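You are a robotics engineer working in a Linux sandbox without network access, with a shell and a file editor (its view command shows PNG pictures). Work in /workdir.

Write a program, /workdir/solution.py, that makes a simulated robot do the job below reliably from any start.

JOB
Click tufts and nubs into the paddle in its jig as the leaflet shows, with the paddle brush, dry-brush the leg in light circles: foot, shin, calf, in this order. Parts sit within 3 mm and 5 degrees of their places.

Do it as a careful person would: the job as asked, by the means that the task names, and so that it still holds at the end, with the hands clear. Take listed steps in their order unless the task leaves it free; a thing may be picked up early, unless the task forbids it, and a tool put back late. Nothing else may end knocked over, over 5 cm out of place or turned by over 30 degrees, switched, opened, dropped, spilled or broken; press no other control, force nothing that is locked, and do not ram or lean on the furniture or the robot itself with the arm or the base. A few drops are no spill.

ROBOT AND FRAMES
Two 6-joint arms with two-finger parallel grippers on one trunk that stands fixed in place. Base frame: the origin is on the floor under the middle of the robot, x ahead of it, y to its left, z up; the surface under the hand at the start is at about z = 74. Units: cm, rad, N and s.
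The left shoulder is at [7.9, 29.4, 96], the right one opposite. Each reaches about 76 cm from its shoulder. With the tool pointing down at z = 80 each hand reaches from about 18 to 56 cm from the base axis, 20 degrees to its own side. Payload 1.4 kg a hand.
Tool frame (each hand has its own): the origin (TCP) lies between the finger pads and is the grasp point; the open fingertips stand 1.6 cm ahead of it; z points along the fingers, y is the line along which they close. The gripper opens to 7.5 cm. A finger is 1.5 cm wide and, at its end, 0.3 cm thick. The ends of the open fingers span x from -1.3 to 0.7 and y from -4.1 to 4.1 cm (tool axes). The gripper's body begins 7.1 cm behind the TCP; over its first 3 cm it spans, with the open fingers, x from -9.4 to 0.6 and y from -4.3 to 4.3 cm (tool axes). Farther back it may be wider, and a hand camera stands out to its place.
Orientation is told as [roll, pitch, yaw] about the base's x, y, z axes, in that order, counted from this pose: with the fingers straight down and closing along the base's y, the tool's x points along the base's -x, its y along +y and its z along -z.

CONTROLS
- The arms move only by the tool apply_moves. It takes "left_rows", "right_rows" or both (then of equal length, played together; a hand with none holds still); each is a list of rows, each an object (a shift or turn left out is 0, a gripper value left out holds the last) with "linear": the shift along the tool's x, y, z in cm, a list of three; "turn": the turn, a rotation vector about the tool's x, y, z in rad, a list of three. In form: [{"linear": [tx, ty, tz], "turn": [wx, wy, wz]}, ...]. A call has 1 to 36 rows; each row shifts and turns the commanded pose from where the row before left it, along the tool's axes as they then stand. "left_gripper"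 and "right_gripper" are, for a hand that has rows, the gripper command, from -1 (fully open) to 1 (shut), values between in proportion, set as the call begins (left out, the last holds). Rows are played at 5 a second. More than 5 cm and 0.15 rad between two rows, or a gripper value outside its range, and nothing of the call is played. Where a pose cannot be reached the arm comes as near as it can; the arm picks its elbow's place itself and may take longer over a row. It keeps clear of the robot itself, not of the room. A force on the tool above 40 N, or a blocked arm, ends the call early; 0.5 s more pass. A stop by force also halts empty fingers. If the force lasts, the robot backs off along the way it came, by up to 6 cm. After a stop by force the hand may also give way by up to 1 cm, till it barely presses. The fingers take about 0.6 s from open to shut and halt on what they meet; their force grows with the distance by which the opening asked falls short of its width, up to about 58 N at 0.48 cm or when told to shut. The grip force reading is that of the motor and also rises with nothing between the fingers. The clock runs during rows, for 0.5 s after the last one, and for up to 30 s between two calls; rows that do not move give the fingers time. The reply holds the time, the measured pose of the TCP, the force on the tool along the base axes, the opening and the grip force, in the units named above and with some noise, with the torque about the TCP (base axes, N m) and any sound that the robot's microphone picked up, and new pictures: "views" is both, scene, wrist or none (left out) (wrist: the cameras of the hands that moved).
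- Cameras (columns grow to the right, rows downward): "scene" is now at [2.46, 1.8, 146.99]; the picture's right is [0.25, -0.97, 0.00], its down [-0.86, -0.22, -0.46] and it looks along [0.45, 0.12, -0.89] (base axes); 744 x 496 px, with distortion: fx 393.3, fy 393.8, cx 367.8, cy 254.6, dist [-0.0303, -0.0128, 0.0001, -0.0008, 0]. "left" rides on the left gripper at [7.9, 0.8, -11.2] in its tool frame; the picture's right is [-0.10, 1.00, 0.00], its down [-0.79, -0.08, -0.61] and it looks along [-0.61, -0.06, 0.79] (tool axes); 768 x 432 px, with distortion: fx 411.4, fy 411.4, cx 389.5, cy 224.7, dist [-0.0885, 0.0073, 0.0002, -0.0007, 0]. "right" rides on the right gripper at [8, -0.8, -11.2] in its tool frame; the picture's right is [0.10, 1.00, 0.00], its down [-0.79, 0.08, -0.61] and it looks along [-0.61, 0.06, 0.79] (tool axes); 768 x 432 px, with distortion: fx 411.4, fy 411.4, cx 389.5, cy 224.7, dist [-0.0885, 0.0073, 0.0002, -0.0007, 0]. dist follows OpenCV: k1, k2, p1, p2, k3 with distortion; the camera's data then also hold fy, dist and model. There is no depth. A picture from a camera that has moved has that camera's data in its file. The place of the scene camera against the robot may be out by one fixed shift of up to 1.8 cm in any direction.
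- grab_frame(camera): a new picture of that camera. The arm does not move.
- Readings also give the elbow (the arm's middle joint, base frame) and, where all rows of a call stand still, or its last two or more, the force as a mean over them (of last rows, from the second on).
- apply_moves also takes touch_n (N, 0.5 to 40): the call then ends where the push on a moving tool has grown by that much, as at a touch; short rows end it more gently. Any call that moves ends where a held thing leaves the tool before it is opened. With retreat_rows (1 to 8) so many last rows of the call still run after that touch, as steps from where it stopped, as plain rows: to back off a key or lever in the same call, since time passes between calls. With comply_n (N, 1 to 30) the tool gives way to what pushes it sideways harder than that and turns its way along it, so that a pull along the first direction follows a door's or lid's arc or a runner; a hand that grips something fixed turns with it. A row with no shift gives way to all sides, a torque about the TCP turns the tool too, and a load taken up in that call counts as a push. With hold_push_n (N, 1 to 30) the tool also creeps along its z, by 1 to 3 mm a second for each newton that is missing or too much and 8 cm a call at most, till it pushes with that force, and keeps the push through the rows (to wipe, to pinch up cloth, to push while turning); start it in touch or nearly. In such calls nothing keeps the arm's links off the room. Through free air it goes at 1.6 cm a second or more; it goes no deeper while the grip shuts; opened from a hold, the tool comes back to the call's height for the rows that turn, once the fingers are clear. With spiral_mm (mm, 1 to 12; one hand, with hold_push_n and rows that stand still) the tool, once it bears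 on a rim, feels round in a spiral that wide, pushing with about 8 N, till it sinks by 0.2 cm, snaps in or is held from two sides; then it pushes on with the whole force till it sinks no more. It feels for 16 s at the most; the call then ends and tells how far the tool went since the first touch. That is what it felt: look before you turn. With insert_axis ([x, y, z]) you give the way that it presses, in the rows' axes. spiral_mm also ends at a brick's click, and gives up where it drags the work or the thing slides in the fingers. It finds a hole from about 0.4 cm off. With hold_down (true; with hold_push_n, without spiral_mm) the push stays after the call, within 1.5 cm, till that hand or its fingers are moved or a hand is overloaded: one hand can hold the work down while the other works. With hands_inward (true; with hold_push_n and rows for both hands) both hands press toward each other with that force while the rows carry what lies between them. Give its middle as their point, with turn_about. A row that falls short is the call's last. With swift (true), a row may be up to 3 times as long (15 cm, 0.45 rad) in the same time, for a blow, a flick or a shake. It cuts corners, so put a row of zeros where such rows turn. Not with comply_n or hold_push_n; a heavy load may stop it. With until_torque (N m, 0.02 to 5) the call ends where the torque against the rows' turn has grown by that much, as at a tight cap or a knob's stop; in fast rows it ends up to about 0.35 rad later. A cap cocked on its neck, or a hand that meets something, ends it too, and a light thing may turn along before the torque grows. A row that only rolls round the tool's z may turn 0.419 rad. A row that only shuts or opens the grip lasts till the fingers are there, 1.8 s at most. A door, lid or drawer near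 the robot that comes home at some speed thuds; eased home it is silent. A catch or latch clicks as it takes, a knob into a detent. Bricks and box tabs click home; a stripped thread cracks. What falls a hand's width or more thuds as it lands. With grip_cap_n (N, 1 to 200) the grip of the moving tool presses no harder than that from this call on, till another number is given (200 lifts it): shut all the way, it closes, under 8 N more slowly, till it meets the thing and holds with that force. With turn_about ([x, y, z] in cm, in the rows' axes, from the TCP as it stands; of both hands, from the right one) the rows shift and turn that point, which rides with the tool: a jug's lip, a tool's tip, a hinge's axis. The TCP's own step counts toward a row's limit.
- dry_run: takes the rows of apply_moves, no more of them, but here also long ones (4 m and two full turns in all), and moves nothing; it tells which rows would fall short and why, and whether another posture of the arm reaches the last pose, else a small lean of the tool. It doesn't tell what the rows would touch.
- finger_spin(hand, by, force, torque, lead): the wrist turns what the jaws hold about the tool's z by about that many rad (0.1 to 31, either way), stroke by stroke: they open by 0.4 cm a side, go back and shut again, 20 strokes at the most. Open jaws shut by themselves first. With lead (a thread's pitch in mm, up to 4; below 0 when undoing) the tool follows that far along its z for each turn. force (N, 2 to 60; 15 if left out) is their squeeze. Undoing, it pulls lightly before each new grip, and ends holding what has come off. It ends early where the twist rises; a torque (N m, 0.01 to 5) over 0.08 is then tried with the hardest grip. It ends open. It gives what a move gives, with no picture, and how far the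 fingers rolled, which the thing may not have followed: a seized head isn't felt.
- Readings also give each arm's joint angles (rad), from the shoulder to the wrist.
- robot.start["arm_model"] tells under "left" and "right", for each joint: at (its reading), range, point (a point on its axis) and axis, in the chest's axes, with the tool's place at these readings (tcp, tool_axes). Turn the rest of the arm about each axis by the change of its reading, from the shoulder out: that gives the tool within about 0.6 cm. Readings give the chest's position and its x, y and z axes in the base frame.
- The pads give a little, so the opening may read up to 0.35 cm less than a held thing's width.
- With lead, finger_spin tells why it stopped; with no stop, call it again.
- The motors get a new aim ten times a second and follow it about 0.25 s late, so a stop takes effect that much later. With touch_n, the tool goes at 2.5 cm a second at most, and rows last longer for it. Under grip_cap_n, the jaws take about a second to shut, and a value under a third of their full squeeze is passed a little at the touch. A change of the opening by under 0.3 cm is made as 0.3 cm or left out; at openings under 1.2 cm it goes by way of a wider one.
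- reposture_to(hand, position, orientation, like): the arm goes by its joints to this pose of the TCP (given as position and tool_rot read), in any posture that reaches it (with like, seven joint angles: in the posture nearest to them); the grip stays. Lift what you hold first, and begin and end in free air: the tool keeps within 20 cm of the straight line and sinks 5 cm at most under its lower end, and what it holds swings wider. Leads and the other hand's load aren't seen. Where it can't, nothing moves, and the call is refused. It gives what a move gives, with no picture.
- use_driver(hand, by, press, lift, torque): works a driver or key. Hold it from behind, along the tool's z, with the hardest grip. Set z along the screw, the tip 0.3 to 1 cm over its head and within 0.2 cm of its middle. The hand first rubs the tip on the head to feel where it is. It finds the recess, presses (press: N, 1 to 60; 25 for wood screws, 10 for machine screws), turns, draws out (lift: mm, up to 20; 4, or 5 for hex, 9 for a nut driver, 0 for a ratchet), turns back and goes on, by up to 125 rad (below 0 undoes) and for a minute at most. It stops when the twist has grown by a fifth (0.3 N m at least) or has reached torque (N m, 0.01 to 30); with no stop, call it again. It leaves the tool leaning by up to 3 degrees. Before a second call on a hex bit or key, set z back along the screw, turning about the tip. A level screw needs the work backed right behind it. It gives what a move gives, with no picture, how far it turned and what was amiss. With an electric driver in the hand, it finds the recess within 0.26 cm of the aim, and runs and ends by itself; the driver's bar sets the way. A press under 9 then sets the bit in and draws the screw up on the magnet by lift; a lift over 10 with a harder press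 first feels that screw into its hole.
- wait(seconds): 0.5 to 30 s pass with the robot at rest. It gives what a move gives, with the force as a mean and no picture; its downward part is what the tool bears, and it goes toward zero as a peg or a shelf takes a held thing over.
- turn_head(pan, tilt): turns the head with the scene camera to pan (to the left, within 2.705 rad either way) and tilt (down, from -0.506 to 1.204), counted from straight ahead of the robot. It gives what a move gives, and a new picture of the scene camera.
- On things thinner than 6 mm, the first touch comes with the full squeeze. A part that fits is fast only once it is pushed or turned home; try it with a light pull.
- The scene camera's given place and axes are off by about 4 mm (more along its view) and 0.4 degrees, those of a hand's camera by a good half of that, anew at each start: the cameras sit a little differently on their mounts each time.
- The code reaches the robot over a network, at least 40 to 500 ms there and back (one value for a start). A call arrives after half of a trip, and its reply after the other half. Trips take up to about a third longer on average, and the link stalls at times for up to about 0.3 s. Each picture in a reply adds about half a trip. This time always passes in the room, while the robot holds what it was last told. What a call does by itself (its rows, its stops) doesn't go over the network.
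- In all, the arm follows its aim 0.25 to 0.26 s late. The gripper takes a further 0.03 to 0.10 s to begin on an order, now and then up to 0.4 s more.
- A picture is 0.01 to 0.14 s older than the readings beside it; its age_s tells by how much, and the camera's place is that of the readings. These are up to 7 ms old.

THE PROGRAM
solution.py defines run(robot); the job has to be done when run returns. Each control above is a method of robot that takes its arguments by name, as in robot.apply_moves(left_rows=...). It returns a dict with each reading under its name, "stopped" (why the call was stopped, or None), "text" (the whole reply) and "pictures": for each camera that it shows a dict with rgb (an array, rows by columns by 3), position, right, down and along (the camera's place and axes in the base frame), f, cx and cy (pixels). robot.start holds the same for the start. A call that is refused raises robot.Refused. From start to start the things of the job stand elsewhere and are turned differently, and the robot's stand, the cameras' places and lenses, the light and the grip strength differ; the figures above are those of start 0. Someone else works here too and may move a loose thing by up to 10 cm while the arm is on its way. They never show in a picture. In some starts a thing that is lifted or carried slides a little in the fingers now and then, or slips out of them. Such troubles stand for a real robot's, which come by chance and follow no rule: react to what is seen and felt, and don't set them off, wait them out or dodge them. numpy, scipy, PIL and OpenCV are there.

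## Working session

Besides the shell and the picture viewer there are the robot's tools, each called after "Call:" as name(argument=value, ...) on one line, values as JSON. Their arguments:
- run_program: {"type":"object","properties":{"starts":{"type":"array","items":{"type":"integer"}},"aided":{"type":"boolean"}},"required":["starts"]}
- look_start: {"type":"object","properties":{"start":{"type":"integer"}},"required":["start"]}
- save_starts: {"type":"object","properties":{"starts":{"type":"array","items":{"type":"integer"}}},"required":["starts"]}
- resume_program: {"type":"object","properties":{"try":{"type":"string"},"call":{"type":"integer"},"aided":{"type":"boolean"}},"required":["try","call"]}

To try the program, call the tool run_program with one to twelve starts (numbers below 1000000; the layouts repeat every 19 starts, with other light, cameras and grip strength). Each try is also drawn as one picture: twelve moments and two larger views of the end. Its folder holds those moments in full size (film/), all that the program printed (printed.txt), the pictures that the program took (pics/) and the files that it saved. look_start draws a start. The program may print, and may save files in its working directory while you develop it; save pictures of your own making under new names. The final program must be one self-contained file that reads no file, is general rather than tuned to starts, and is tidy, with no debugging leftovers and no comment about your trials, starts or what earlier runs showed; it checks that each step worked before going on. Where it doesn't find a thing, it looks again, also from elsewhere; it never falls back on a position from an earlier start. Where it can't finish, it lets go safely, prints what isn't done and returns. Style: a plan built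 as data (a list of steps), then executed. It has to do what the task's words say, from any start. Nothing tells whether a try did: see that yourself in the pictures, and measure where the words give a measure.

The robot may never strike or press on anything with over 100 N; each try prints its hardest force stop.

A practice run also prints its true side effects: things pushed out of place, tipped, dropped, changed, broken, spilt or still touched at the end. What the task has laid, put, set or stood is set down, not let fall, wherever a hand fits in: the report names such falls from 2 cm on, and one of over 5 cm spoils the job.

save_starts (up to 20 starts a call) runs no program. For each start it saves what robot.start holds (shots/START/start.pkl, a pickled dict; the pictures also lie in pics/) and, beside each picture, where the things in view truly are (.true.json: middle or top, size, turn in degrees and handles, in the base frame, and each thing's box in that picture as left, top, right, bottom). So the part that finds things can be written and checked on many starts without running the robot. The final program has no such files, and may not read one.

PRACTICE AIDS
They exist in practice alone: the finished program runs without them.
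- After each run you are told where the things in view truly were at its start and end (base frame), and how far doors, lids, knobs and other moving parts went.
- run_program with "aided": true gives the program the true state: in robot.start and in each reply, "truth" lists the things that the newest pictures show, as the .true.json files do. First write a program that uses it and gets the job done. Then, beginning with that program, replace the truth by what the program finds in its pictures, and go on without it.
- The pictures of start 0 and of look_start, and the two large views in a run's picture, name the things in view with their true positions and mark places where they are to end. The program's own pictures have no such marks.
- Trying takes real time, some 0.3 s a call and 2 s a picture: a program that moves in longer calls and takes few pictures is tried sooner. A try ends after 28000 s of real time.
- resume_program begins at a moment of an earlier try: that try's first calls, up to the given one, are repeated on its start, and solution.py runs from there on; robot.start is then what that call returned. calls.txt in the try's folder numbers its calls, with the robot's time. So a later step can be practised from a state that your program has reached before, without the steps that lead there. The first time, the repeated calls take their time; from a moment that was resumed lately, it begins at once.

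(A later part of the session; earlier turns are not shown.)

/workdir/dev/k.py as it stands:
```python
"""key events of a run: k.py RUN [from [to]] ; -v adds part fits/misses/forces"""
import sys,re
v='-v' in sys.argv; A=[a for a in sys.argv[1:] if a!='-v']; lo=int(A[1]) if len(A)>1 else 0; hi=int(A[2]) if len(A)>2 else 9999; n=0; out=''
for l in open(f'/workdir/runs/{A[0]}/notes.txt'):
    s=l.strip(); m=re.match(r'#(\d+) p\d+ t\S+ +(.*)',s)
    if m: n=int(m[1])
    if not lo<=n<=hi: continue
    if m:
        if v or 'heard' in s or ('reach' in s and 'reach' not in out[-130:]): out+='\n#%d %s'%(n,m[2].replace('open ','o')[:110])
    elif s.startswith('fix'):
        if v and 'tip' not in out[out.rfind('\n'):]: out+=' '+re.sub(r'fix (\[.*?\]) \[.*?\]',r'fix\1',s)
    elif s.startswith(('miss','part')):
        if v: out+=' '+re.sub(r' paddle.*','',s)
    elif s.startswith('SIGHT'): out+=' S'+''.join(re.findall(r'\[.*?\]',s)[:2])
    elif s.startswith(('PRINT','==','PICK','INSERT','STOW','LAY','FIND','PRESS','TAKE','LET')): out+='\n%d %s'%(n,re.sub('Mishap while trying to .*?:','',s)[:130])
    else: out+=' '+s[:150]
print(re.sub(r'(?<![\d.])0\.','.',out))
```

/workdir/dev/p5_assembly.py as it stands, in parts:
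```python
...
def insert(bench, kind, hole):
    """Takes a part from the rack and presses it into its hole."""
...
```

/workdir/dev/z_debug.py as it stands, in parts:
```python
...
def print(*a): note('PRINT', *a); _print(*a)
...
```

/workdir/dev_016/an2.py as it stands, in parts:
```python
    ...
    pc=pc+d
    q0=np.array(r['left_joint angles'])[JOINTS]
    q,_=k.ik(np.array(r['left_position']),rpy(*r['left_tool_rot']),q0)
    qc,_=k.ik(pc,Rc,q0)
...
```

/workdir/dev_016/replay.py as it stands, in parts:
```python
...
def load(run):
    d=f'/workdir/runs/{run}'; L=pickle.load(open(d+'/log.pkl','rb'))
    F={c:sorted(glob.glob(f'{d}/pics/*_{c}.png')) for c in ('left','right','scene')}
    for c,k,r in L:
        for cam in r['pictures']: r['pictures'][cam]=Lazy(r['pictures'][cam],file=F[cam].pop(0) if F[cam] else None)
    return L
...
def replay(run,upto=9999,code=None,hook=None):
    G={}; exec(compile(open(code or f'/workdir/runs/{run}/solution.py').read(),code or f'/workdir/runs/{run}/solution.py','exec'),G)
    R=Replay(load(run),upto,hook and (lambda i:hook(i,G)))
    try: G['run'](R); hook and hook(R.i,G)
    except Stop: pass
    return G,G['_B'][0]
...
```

Call:
run_program(starts=[3,16,14,10], aided=true)

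```text
start 3: the program ran to its end; ended at 486 s after 195 calls; force stops 1, the hardest at 42 N; side effects: none; picture: runs/022_start3/film.png
truly, at the start (base frame, cm): massage nub middle [32.0, -7.2, 77.2], turned -90.0 degrees; massage nub middle [39.5, -12.7, 77.2], turned -90.0 degrees; massage nub middle [47.0, 3.8, 77.2], turned -90.0 degrees; pale bristle tuft middle [32.0, 3.8, 77.5], turned -90.0 degrees; dark bristle tuft middle [39.5, -1.7, 77.5], turned -90.0 degrees; pale bristle tuft middle [47.0, -12.7, 77.5], turned -90.0 degrees; dark bristle tuft middle [32.0, -12.7, 77.5], turned -90.0 degrees; pale bristle tuft middle [39.5, -7.2, 77.5], turned -90.0 degrees; dark bristle tuft middle [47.0, -7.2, 77.5], turned -90.0 degrees; pale bristle tuft middle [47.0, -1.7, 77.5], turned -90.0 degrees; dark bristle tuft middle [32.0, -1.7, 77.5], turned -90.0 degrees; pale bristle tuft middle [39.5, 3.8, 77.5], turned -90.0 degrees; paddle brush middle [39.3, 15.3, 77.4], turned -90.0 degrees; practice leg middle [39.5, 44.3, 77.3], turned -90.0 degrees; purple face cloth middle [30.3, -36.5, 76.8], its own corners [[32.5, -25.3, 74.3], [36.1, -37.0, 74.5], [26.8, -48.0, 74.3], [36.6, -34.8, 78.6]], 21% lying open; brush work board middle [39.5, 23.8, 75.7], turned -90.0 degrees
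truly, at the end (base frame, cm): massage nub middle [36.7, -6.4, 77.3], turned 46.0 degrees; massage nub middle [39.5, -12.7, 77.2], turned -90.0 degrees; massage nub middle [47.0, 3.8, 77.2], turned -90.0 degrees; pale bristle tuft middle [32.0, 3.8, 77.5], turned -90.0 degrees; dark bristle tuft middle [39.5, -1.7, 77.5], turned -90.0 degrees; pale bristle tuft middle [47.0, -12.7, 77.5], turned -90.0 degrees; dark bristle tuft middle [32.0, -12.7, 77.5], turned -90.0 degrees; pale bristle tuft middle [39.5, -7.2, 77.5], turned -90.0 degrees; dark bristle tuft middle [47.0, -7.2, 77.5], turned -90.0 degrees; pale bristle tuft middle [47.0, -1.7, 77.5], turned -90.0 degrees; dark bristle tuft middle [32.0, -1.6, 77.5], turned -90.0 degrees; pale bristle tuft middle [39.5, 3.8, 77.5], turned -90.0 degrees; paddle brush middle [39.3, 15.3, 77.4], turned -90.0 degrees; practice leg middle [39.5, 44.3, 77.3], turned -90.0 degrees; purple face cloth middle [30.3, -36.5, 76.8], its own corners [[32.5, -25.3, 74.3], [36.1, -37.0, 74.5], [26.8, -48.0, 74.3], [36.6, -34.8, 78.6]], 21% lying open; rose soap pack middle [27.5, -59.5, 75.4], turned -87.0 degrees
Mishap while trying to click a nub part into the middle far hole: test drop.
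Mishap while trying to click a nub part into the middle far hole: the hand camera doesn't find the board.
Mishap while trying to click a nub part into the middle far hole: the hand camera doesn't find the board.
Mishap while trying to click a nub part into the middle far hole: stopped in row 7 (right hand): the force on the tool passed its limit at 42 N (the readings are from after the stop).
Not done: click a nub part into the middle far hole; click a dark part into the first right hole; click a pale part into the tip hole; take the hands away.

start 16: the program ran to its end; ended at 272 s after 109 calls; force stops 0; side effects: none; picture: runs/022_start16/film.png
truly, at the start (base frame, cm): massage nub middle [42.0, -2.2, 77.2], turned -90.0 degrees; massage nub middle [49.5, -7.7, 77.2], turned -90.0 degrees; massage nub middle [57.0, 8.8, 77.2], turned -90.0 degrees; pale bristle tuft middle [42.0, 8.8, 77.5], turned -90.0 degrees; dark bristle tuft middle [49.5, 3.3, 77.5], turned -90.0 degrees; pale bristle tuft middle [57.0, -7.7, 77.5], turned -90.0 degrees; dark bristle tuft middle [42.0, -7.7, 77.5], turned -90.0 degrees; pale bristle tuft middle [49.5, -2.2, 77.5], turned -90.0 degrees; dark bristle tuft middle [57.0, -2.2, 77.5], turned -90.0 degrees; pale bristle tuft middle [57.0, 3.3, 77.5], turned -90.0 degrees; dark bristle tuft middle [42.0, 3.3, 77.5], turned -90.0 degrees; pale bristle tuft middle [49.5, 8.8, 77.5], turned -90.0 degrees; paddle brush middle [49.3, 20.3, 77.4], turned -90.0 degrees; practice leg middle [49.5, 49.3, 77.3], turned -90.0 degrees; purple face cloth middle [40.2, -31.6, 76.8], its own corners [[42.5, -20.3, 74.3], [46.1, -32.0, 74.5], [36.8, -43.0, 74.3], [46.6, -29.8, 78.6]], 21% lying open; brush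 work board middle [49.5, 28.8, 75.7], turned -90.0 degrees
truly, at the end (base frame, cm): massage nub middle [42.0, -2.2, 77.2], turned -90.0 degrees; massage nub middle [49.5, -7.7, 77.2], turned -90.0 degrees; massage nub middle [58.7, 20.3, 78.8], turned -66.0 degrees; pale bristle tuft middle [42.0, 8.8, 77.5], turned -90.0 degrees; dark bristle tuft middle [49.5, 3.3, 77.5], turned -90.0 degrees; pale bristle tuft middle [57.0, -7.7, 77.5], turned -90.0 degrees; dark bristle tuft middle [42.0, -7.7, 77.5], turned -90.0 degrees; pale bristle tuft middle [49.5, -2.2, 77.5], turned -90.0 degrees; dark bristle tuft middle [57.1, -2.2, 77.5], turned -101.0 degrees; pale bristle tuft middle [57.0, 3.3, 77.5], turned -90.0 degrees; dark bristle tuft middle [42.0, 3.3, 77.5], turned -90.0 degrees; pale bristle tuft middle [49.5, 8.8, 77.5], turned -90.0 degrees; paddle brush middle [49.5, 20.3, 77.4], turned -90.0 degrees; practice leg middle [49.5, 49.3, 77.3], turned -90.0 degrees; rose soap pack middle [37.5, -54.5, 75.4], turned -87.0 degrees; purple face cloth middle [40.2, -31.6, 76.8], its own corners [[42.5, -20.3, 74.3], [46.1, -32.0, 74.5], [36.8, -43.0, 74.3], [46.6, -29.8, 78.6]], 21% lying open
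Mishap while trying to click a nub part into the middle far hole: test drop.
Mishap while trying to click a dark part into the first right hole: test drop.
Mishap while trying to click a dark part into the first right hole: the hand camera doesn't find the board.
Mishap while trying to click a dark part into the first right hole: the hand camera doesn't find the board.
Mishap while trying to click a dark part into the first right hole: the hand camera doesn't find the board.
Not done: click a dark part into the first right hole; click a pale part into the tip hole; take the hands away.

start 14: the program ran to its end; ended at 516 s after 200 calls; force stops 0; side effects: none; picture: runs/022_start14/film.png
truly, at the start (base frame, cm): massage nub middle [32.0, -2.2, 77.2], turned -90.0 degrees; massage nub middle [39.5, -7.7, 77.2], turned -90.0 degrees; massage nub middle [47.0, 8.8, 77.2], turned -90.0 degrees; pale bristle tuft middle [32.0, 8.8, 77.5], turned -90.0 degrees; dark bristle tuft middle [39.5, 3.3, 77.5], turned -90.0 degrees; pale bristle tuft middle [47.0, -7.7, 77.5], turned -90.0 degrees; dark bristle tuft middle [32.0, -7.7, 77.5], turned -90.0 degrees; pale bristle tuft middle [39.5, -2.2, 77.5], turned -90.0 degrees; dark bristle tuft middle [47.0, -2.2, 77.5], turned -90.0 degrees; pale bristle tuft middle [47.0, 3.3, 77.5], turned -90.0 degrees; dark bristle tuft middle [32.0, 3.3, 77.5], turned -90.0 degrees; pale bristle tuft middle [39.5, 8.8, 77.5], turned -90.0 degrees; paddle brush middle [39.3, 20.3, 77.4], turned -90.0 degrees; practice leg middle [39.5, 49.3, 77.3], turned -90.0 degrees; brush work board middle [39.5, 28.8, 75.7], turned -90.0 degrees; purple face cloth middle [30.3, -31.5, 76.8], its own corners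 [[32.5, -20.3, 74.3], [36.1, -32.0, 74.5], [26.8, -43.0, 74.3], [36.6, -29.8, 78.6]], 21% lying open
truly, at the end (base frame, cm): massage nub middle [48.6, 20.4, 78.8], turned 93.0 degrees; massage nub middle [39.5, -7.7, 77.2], turned -90.0 degrees; massage nub middle [47.0, 8.8, 77.2], turned -90.0 degrees; pale bristle tuft middle [51.3, 20.4, 79.1], turned -31.0 degrees; dark bristle tuft middle [39.5, 3.3, 77.5], turned -90.0 degrees; pale bristle tuft middle [47.0, -7.7, 77.5], turned -90.0 degrees; dark bristle tuft middle [32.0, -7.7, 77.5], turned -90.0 degrees; pale bristle tuft middle [39.5, -2.2, 77.5], turned -90.0 degrees; dark bristle tuft middle [47.0, -2.2, 77.5], turned -90.0 degrees; pale bristle tuft middle [47.0, 3.3, 77.5], turned -90.0 degrees; dark bristle tuft middle [49.9, 18.6, 79.1], turned -54.0 degrees; pale bristle tuft middle [39.5, 8.8, 77.5], turned -90.0 degrees; paddle brush middle [39.4, 20.3, 77.4], turned -89.0 degrees; practice leg middle [39.5, 49.3, 77.3], turned -90.0 degrees; rose soap pack middle [27.5, -54.5, 75.4], turned -87.0 degrees; purple face cloth middle [30.3, -31.5, 76.8], its own corners [[32.5, -20.3, 74.3], [36.1, -32.0, 74.5], [26.8, -43.0, 74.3], [36.6, -29.8, 78.6]], 21% lying open
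Mishap while trying to click a nub part into the middle far hole: test drop.
Mishap while trying to click a nub part into the middle far hole: the peg doesn't find its hole.
Mishap while trying to click a dark part into the first right hole: test drop.
Mishap while trying to click a pale part into the tip hole: test drop.
Done.

start 10: the program ran to its end; ended at 365 s after 151 calls; force stops 0; side effects: none; picture: runs/022_start10/film.png
truly, at the start (base frame, cm): massage nub middle [42.0, -17.2, 77.2], turned -90.0 degrees; massage nub middle [49.5, -22.7, 77.2], turned -90.0 degrees; massage nub middle [57.0, -6.2, 77.2], turned -90.0 degrees; pale bristle tuft middle [42.0, -6.2, 77.5], turned -90.0 degrees; dark bristle tuft middle [49.5, -11.7, 77.5], turned -90.0 degrees; pale bristle tuft middle [57.0, -22.7, 77.5], turned -90.0 degrees; dark bristle tuft middle [42.0, -22.7, 77.5], turned -90.0 degrees; pale bristle tuft middle [49.5, -17.2, 77.5], turned -90.0 degrees; dark bristle tuft middle [57.0, -17.2, 77.5], turned -90.0 degrees; pale bristle tuft middle [57.0, -11.7, 77.5], turned -90.0 degrees; dark bristle tuft middle [42.0, -11.7, 77.5], turned -90.0 degrees; pale bristle tuft middle [49.5, -6.2, 77.5], turned -90.0 degrees; paddle brush middle [49.3, 5.3, 77.4], turned -90.0 degrees; practice leg middle [49.5, 34.3, 77.3], turned -90.0 degrees; purple face cloth middle [40.3, -46.5, 76.8], its own corners [[42.5, -35.3, 74.3], [46.1, -47.0, 74.5], [36.8, -57.9, 74.3], [46.6, -44.8, 78.6]], 21% lying open; brush work board middle [49.5, 13.8, 75.7], turned -90.0 degrees
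truly, at the end (base frame, cm): massage nub middle [58.5, 5.1, 78.8], turned -51.0 degrees; massage nub middle [49.5, -22.7, 77.2], turned -90.0 degrees; massage nub middle [57.0, -6.2, 77.2], turned -90.0 degrees; pale bristle tuft middle [61.2, 5.1, 79.1], turned -78.0 degrees; dark bristle tuft middle [59.9, 3.3, 79.1], turned -22.0 degrees; pale bristle tuft middle [57.0, -22.7, 77.5], turned -90.0 degrees; dark bristle tuft middle [42.0, -22.7, 77.5], turned -90.0 degrees; pale bristle tuft middle [49.5, -17.2, 77.5], turned -90.0 degrees; dark bristle tuft middle [57.0, -17.2, 77.5], turned -90.0 degrees; pale bristle tuft middle [57.0, -11.7, 77.5], turned -90.0 degrees; dark bristle tuft middle [42.0, -11.7, 77.5], turned -90.0 degrees; pale bristle tuft middle [49.5, -6.2, 77.5], turned -90.0 degrees; paddle brush middle [49.3, 5.2, 77.4], turned -90.0 degrees; practice leg middle [49.5, 34.3, 77.3], turned -90.0 degrees; purple face cloth middle [40.3, -46.5, 76.8], its own corners [[42.5, -35.3, 74.3], [46.1, -47.0, 74.5], [36.8, -57.9, 74.3], [46.6, -44.8, 78.6]], 21% lying open; rose soap pack middle [37.5, -69.5, 75.4], turned -87.0 degrees
Mishap while trying to click a nub part into the middle far hole: test drop.
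Mishap while trying to click a dark part into the first right hole: test drop.
Mishap while trying to click a pale part into the tip hole: test drop.
Done.
```

```bash
cd /workdir; sed -i 's/    elif s.startswith(.SIGHT.): out+=.*/    elif s.startswith("SIGHT"): out+=" S"+"".join(re.findall(r"\\[.*?\\]",s)[:1]) if v else ""/' dev/k.py; for s in 3 16 14 10; do echo "##### $s"; python3 dev/k.py 022_start$s 8 | grep -v "==" | sed 's/ TRUE [a-z ]*\[[^]]*\]/ T/' | cut -c1-130; done
```

```text
##### 3

8 PICK left nub [-14.30 -22.50 75.90] [-.00 .28 1.40]
15 PRINT  test drop. RECOVER
20 FIND_PART FOUND [-15.29 -20.01 77.41] [-.98 .22 .01] T 90
25 PICK left nub [-14.03 -20.29 77.40] [.71 .10 1.40 .20]
28 LAY_DOWN
33 FIND_PART FOUND [-10.75 -25.04 77.40] [-.88 -.48 -.00] T 90
39 PICK left nub [-9.60 -24.42 77.40] [1.44 .75 1.40 .20]
42 STOW
42 INSERT 76.6 [-15.16 -22.89 78.84] [1.42 .10]
64 FIND_PART FOUND [-14.64 -22.87 77.40] [-1.00 .06 -.00] T 61
70 PICK left nub [-13.34 -22.95 77.40] [.90 .10 1.40 .20]
73 LAY_DOWN
79 FIND_PART
#80 L32 o2.38 F[.6, .1, 2.5] left hand out of reach, approached as far as the arm can: row 30 (row 30: the arm w FOUND [-10.22 -25
#86 L16 o2.38 F[-.1, -.7, -.7] left hand out of reach, approached as far as the arm can: row 4 (row 4: the arm 
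87 PICK right nub [-11.25 -26.29 77.40] [.06 .10 1.40 .20]
91 STOW
91 INSERT 76.6 [-14.26 -22.44 78.42] [.01 .75]
98 FIND_PART
#99 L16 o2.38 F[-1.9, -1.3, 1.7] left hand out of reach, approached as far as the arm can: row 13 (row 13: the arm FOUND [-13.71 -
#106 L17 o2.38 F[-.7, -.4, 1.2] left hand out of reach, approached as far as the arm can: row 16 (row 16: the arm
107 PICK right nub [-14.73 -22.85 77.40] [-.05 .10 1.40 .20]
110 STOW
110 INSERT 76.6 [-14.29 -22.49 78.52] [.00 .75]
120 FIND_PART
#121 L17 o2.38 F[-.7, -.6, 1.5] left hand out of reach, approached as far as the arm can: row 15 (row 15: the arm FOUND [-13.88 -2
#129 L27 o2.38 F[1.0, -.3, -.9] left hand out of reach, approached as far as the arm can: row 1 (row 1: the arm w LOOK FAILED .0 L
130 PRINT  the hand camera doesn't find the board. RECOVER
#132 L18 o3.38 F[.3, -.9, -1.1] left hand out of reach, approached as far as the arm can: row 17 (row 17: the arm
135 FIND_PART FOUND [-13.89 -22.07 77.43] [.72 .69 .02] T 67
#143 L24 o3.38 F[-.4, .3, 1.4] left hand out of reach, approached as far as the arm can: row 1 (row 1: the arm wo LOOK FAILED .0 L
144 PRINT  the hand camera doesn't find the board. RECOVER
#146 L18 o4.39 F[-.7, 1.4, 1.5] left hand out of reach, approached as far as the arm can: row 15 (row 15: the arm 
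149 FIND_PART FOUND [-13.87 -22.04 77.41] [.71 .71 .01] T 67
157 PICK right nub [-14.79 -22.96 77.40] [.06 .30 1.40 .20]
160 STOW
160 INSERT 76.6 [-14.29 -22.41 78.39] [-.00 .75]
168 FIND_PART FOUND [-13.89 -21.67 77.41] [.58 .82 .00] T 38
177 PICK right nub [-14.64 -22.73 77.40] [.22 .10 1.40 .20]
180 STOW
180 INSERT 76.6 [-14.12 -22.31 78.37] [-.00 .75]
184 PRINT  stopped in row 7 (right hand): the force on the tool passed its limit at 42 N (the readings are from after the stop).
184 LET_GO RECOVER
195 PRINT Not done: click a nub part into the middle far hole; click a dark part into the first right hole; click a pale part into
##### 16

9 PICK left nub [.70 -11.50 75.90] [.00 .40 1.40]
16 PRINT  test drop. RECOVER
21 FIND_PART FOUND [2.57 -10.25 77.90] [.01 -.01 1.00] T 0
25 PICK left nub [2.55 -10.24 76.60] [-.21 .55 1.40 .20]
28 STOW
28 INSERT 76.6 [.16 -11.28 79.06] [-.00 .45]
35 FIND_PART FOUND [.70 -11.50 77.20] [.00 .00 1.00] T 3
39 PICK left nub [.70 -11.50 75.90] [.00 .40 1.40]
42 INSERT 78.2 [1.68 .10 80.28] [.00 .39]
#49 L8 o1.23 F[-6.7, 1.4, 22.7] heard: snap
52 PICK left dark [.70 -22.50 75.90] [.00 .61 1.80]
59 PRINT  test drop. RECOVER
64 FIND_PART FOUND [-.25 -20.06 78.25] [.00 .00 1.00] T 0
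68 PICK right dark [-.26 -20.07 76.60] [.13 .55 1.80 .20]
71 STOW
71 INSERT 76.6 [-.14 -22.89 79.58] [.00 .55]
78 FIND_PART FOUND [.76 -22.47 77.55] [-.00 .00 1.00] T 0
82 PICK left dark [.76 -22.47 75.90] [.00 .61 1.80] LOOK FAILED .07 LOOK FAILED .82
85 PRINT  the hand camera doesn't find the board. RECOVER
89 FIND_PART FOUND [.76 -22.47 77.55] [.00 -.00 1.00] T 0
92 PICK left dark [.76 -22.47 75.90] [.00 .61 1.80] LOOK FAILED .09 LOOK FAILED .86
95 PRINT  the hand camera doesn't find the board. RECOVER
99 FIND_PART FOUND [.76 -22.47 77.55] [.00 .00 1.00] T 0
102 PICK left dark [.76 -22.47 75.90] [.00 .61 1.80] LOOK FAILED .09 LOOK FAILED .9
105 PRINT  the hand camera doesn't find the board.
105 LET_GO RECOVER
109 PRINT Not done: click a dark part into the first right hole; click a pale part into the tip hole; take the hands away.
##### 14

9 PICK left nub [-14.30 -22.50 75.90] [.00 .28 1.40]
16 PRINT  test drop. RECOVER
21 FIND_PART FOUND [-14.30 -22.70 77.37] [-.63 .78 -.03] T 86
25 PICK right nub [-13.48 -23.71 77.41] [1.43 .10 1.40 .20]
29 STOW
29 INSERT 76.6 [-14.24 -22.39 78.34] [-.01 .75]
48 PRINT  the peg doesn't find its hole. RECOVER
52 STOW
52 INSERT 76.6 [-14.23 -22.41 78.31] [-.00 .75]
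73 FIND_PART FOUND [-13.89 -21.88 77.46] [.65 .76 .04] T 60
79 PICK left nub [-14.74 -22.87 77.40] [1.74 .10 1.40 .20]
83 STOW
83 INSERT 76.6 [-14.36 -22.83 78.58] [-.69 .75]
93 FIND_PART FOUND [-14.29 -22.51 77.20] [-.00 .00 1.00] T 4
97 PICK left nub [-14.29 -22.51 75.90] [.00 .28 1.40]
102 INSERT 78.2 [1.82 .09 80.36] [-.01 .28]
#109 L6 o1.22 F[-.5, .5, 23.8] heard: snap
112 PICK left dark [-14.30 -17.00 75.90] [.00 .28 1.80]
120 PRINT  test drop. RECOVER
125 FIND_PART FOUND [-16.23 -19.18 78.25] [-.01 .01 1.00] T 0
130 PICK left dark [-16.22 -19.20 76.60] [-.26 .10 1.80 .20]
133 STOW
133 INSERT 76.6 [-14.47 -16.73 79.59] [-.00 .10]
140 FIND_PART FOUND [-14.31 -16.94 77.55] [.00 .00 1.00] T 1
144 PICK left dark [-14.31 -16.94 75.90] [.00 .28 1.80]
148 INSERT 78.2 [3.38 -1.71 81.31] [-.25 .27]
#153 L6 o1.60 F[-4.7, .9, 22.5] heard: snap
156 PICK left pale [-14.30 -11.50 75.90] [.00 .28 1.80]
164 PRINT  test drop. RECOVER
169 FIND_PART FOUND [-13.26 -13.24 78.24] [.01 -.00 1.00] T 0
173 PICK left pale [-13.27 -13.23 76.59] [.51 .10 1.80 .20]
176 STOW
176 INSERT 76.6 [-14.38 -17.04 79.69] [.00 .10]
184 FIND_PART FOUND [-14.37 -17.03 77.55] [.00 -.00 1.00] T 0
188 PICK left pale [-14.37 -17.03 75.90] [.00 .28 1.80]
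191 INSERT 78.2 [4.69 -.24 81.46] [1.00 .28]
#196 L6 o1.60 F[-3.5, .7, 21.3] heard: snap
200 PRINT Done.
##### 10

9 PICK left nub [-14.30 -22.50 75.90] [.00 .49 1.40]
18 PRINT  test drop. RECOVER
23 FIND_PART FOUND [-12.91 -22.48 77.90] [.02 .00 1.00] T 0
27 PICK right nub [-12.95 -22.48 76.60] [-.21 .10 1.40 .20]
30 STOW
30 INSERT 76.6 [-14.42 -22.46 79.14] [-.00 .10]
37 FIND_PART FOUND [-14.33 -22.55 77.20] [.00 .00 1.00] T 4
41 PICK left nub [-14.33 -22.55 75.90] [-.00 .49 1.40]
46 INSERT 78.2 [1.64 .28 80.20] [.00 .48]
#52 L10 o1.24 F[-2.7, 2.5, 23.4] heard: snap
55 PICK left dark [-6.80 -17.00 75.90] [.00 .52 1.80]
#62 L3 o4.02 F[4.9, -5.0, -.1] heard: thud
63 PRINT  test drop. RECOVER
68 FIND_PART FOUND [-7.98 -17.33 78.25] [-.01 .01 1.00] T 0
72 PICK right dark [-7.96 -17.34 76.60] [-.90 .10 1.80 .20]
75 STOW
75 INSERT 76.6 [-14.48 -22.63 79.84] [.00 .10]
82 FIND_PART FOUND [-14.38 -22.46 77.55] [.00 .00 1.00] T 1
86 PICK left dark [-14.38 -22.46 75.90] [.00 .52 1.80]
92 INSERT 78.2 [3.00 -1.56 81.21] [-.14 .52]
#101 L10 o1.62 F[-4.1, 1.6, 22.6] heard: snap
104 PICK left pale [-14.30 -11.50 75.90] [.00 .55 1.80]
112 PRINT  test drop. RECOVER
116 FIND_PART FOUND [-14.19 -12.91 78.24] [.01 .00 1.00] T 0
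121 PICK left pale [-14.19 -12.92 76.59] [-.22 .30 1.80 .20]
124 STOW
124 INSERT 76.6 [-14.52 -11.15 79.67] [-.00 .30]
131 FIND_PART FOUND [-14.29 -11.44 77.55] [.00 .00 1.00] T 0
135 PICK left pale [-14.29 -11.44 75.90] [-.00 .55 1.80]
141 INSERT 78.2 [4.41 .56 81.34] [-.39 .56]
#147 L10 o1.62 F[-6.2, 2.9, 17.9] heard: snap
151 PRINT Done.
```

```bash
cd /workdir; grep -E "^ *#(80|86|99|106|129) " runs/022_start3/notes.txt | cut -c1-260; python3 - <<'EOF'
import sys; sys.path.insert(0,'dev')
from replay import *
L=load('022_start3')
for c in (79,80,86,99,106,121,129): print(c,L[c][2]['left_joint angles'],L[c][2]['left_position'])
S=[]
def hook(i,G):
    if i==0:
        f=G['View'].fit
        def g(*a,**k):
            r=f(*a,**k); S.append((round(r.support,2),r.samples)); return r
        G['View'].fit=g
    if i in (53,54,55,83,84,85): print(i,S)
    S.clear()
replay('022_start16',86,hook=hook)
EOF
python3 dev/replay.py 3 0.7 full 022_start16:54,84,85
```

```text
  #80 p59 t180.6  L32 open 2.38 F[0.6, 0.1, 2.5] left hand out of reach, approached as far as the arm can: row 30 (row 30: the arm would meet the robot's body; short by 1.1 cm and 0.052 rad) | the left forearm leant on something, up to 10 N
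  #86 p62 t193.8  L16 open 2.38 F[-0.1, -0.7, -0.7] left hand out of reach, approached as far as the arm can: row 4 (row 4: the arm would meet the robot's body; short by 0.3 cm and 0.017 rad)
  #99 p71 t220.0  L16 open 2.38 F[-1.9, -1.3, 1.7] left hand out of reach, approached as far as the arm can: row 13 (row 13: the arm would meet the robot's body; short by 0.3 cm and 0.017 rad) | the left forearm leant on something, up to 18 N
  #106 p74 t242.9  L17 open 2.38 F[-0.7, -0.4, 1.2] left hand out of reach, approached as far as the arm can: row 16 (row 16: the arm would meet the robot's body; short by 0.4 cm and 0.017 rad)
  #129 p89 t297.2  L27 open 2.38 F[1.0, -0.3, -0.9] left hand out of reach, approached as far as the arm can: row 1 (row 1: the arm would meet the robot's body; short by 2.0 cm and 0.105 rad)
79 [0.972, 1.059, 0.0, 0.744, 1.349, 1.482, -1.58] [36.59, -9.69, 84.8]
80 [0.709, 0.414, 0.0, 2.768, 1.511, 3.056, -2.009] [26.74, 34.51, 93.5]
86 [0.674, 0.337, 0.0, 2.786, 1.468, 3.081, -2.08] [26.61, 35.07, 93.84]
99 [0.576, 0.424, 0.0, 2.749, 1.529, 3.084, -2.011] [26.67, 36.63, 93.47]
106 [0.543, 0.426, 0.0, 2.765, 1.511, 3.067, -1.99] [25.91, 37.7, 93.41]
121 [0.506, 0.38, 0.0, 2.756, 1.496, 3.07, -2.07] [25.88, 38.27, 93.56]
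129 [0.492, 0.405, 0.0, 2.745, 1.517, 3.079, -2.023] [26.13, 38.34, 93.61]
Mishap while trying to click a nub part into the middle far hole: test drop.
53 [(0.9, 309), (0.91, 90)]
54 [(0.86, 392)]
55 [(0.81, 373), (0.98, 73)]
Mishap while trying to click a dark part into the first right hole: test drop.
83 []
84 [(0.11, 105), (0.08, 192), (0.07, 197), (1.0, 8), (1.0, 8), (1.0, 8), (0.08, 192), (0.07, 197), (0.08, 192), (0.07, 197), (0.08, 192), (0.07, 197), (0.08, 192), (0.07, 197), (0.08, 192), (0.07, 197)]
Mishap while trying to click a dark part into the first right hole: the hand camera doesn't find the board.
85 [(0.83, 29), (0.83, 29), (0.82, 28), (0.83, 29), (0.82, 28), (0.83, 29), (0.83, 29), (0.82, 28), (0.83, 29), (0.82, 28), (0.83, 29), (0.82, 28), (0.83, 29), (0.82, 28), (0.83, 29), (0.82, 28)]
Mishap while trying to click a nub part into the middle far hole: test drop.
Mishap while trying to click a dark part into the first right hole: test drop.
Mishap while trying to click a dark part into the first right hole: the hand camera doesn't find the board.
```

View /workdir/v/a.png

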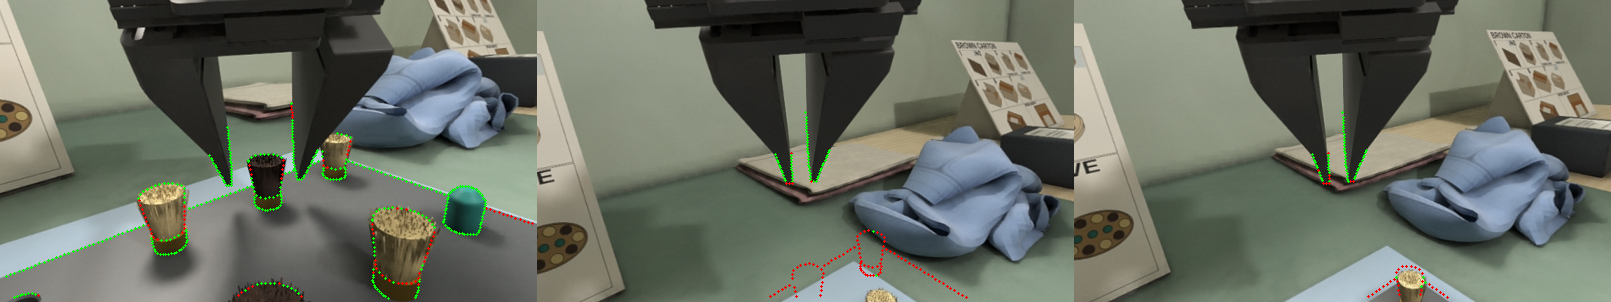

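```bash
cd /workdir; python3 - <<'EOF'
import sys; sys.path.insert(0,'dev')
from replay import *
L=load('022_start3'); m=L[0][2]['arm_model']['left']; print(m['range']); print(m['at'])
EOF
grep -n "def pick" -A12 dev/p5_assembly.py | head -20
```

```text
[[-2.58309, 3.01942], [-1.53589, 2.05949], [0.0, 0.0], [0.03491, 3.05433], [-1.53589, 1.53589], [0.03491, 3.10669], [-2.05949, 2.05949]]
[0.45256, 0.11973, 0.0, 1.67866, 1.33727, 1.57813, 0.44576]
94:def pick(bench, arm, part, goal, width, wander=0.06):
95-    """Grips a part with the tool at a goal and queues its lifting. Between the closing
96-    fingers the part may wander by about so much."""
97-    above = raised(goal, CARRY_Z - part.frame[2, 3])
98-    if bench.viewer is not arm:
99-        park(bench, bench.other(arm))
100-        arm.to(above).pause().play(views="wrist")
101-        must_look(bench, arm)
102-    arm.to(above, 0.8).to(raised(goal, 2.3), 0.3).pause().play(width + 1.6, views="wrist")
103-    must_look(bench, arm)
104-    fit = bench.fit_part(part, level(2 * wander, 0), 6)
105-    if fit.support < 0.3:
106-        raise Failed("the part is not where it was")
```

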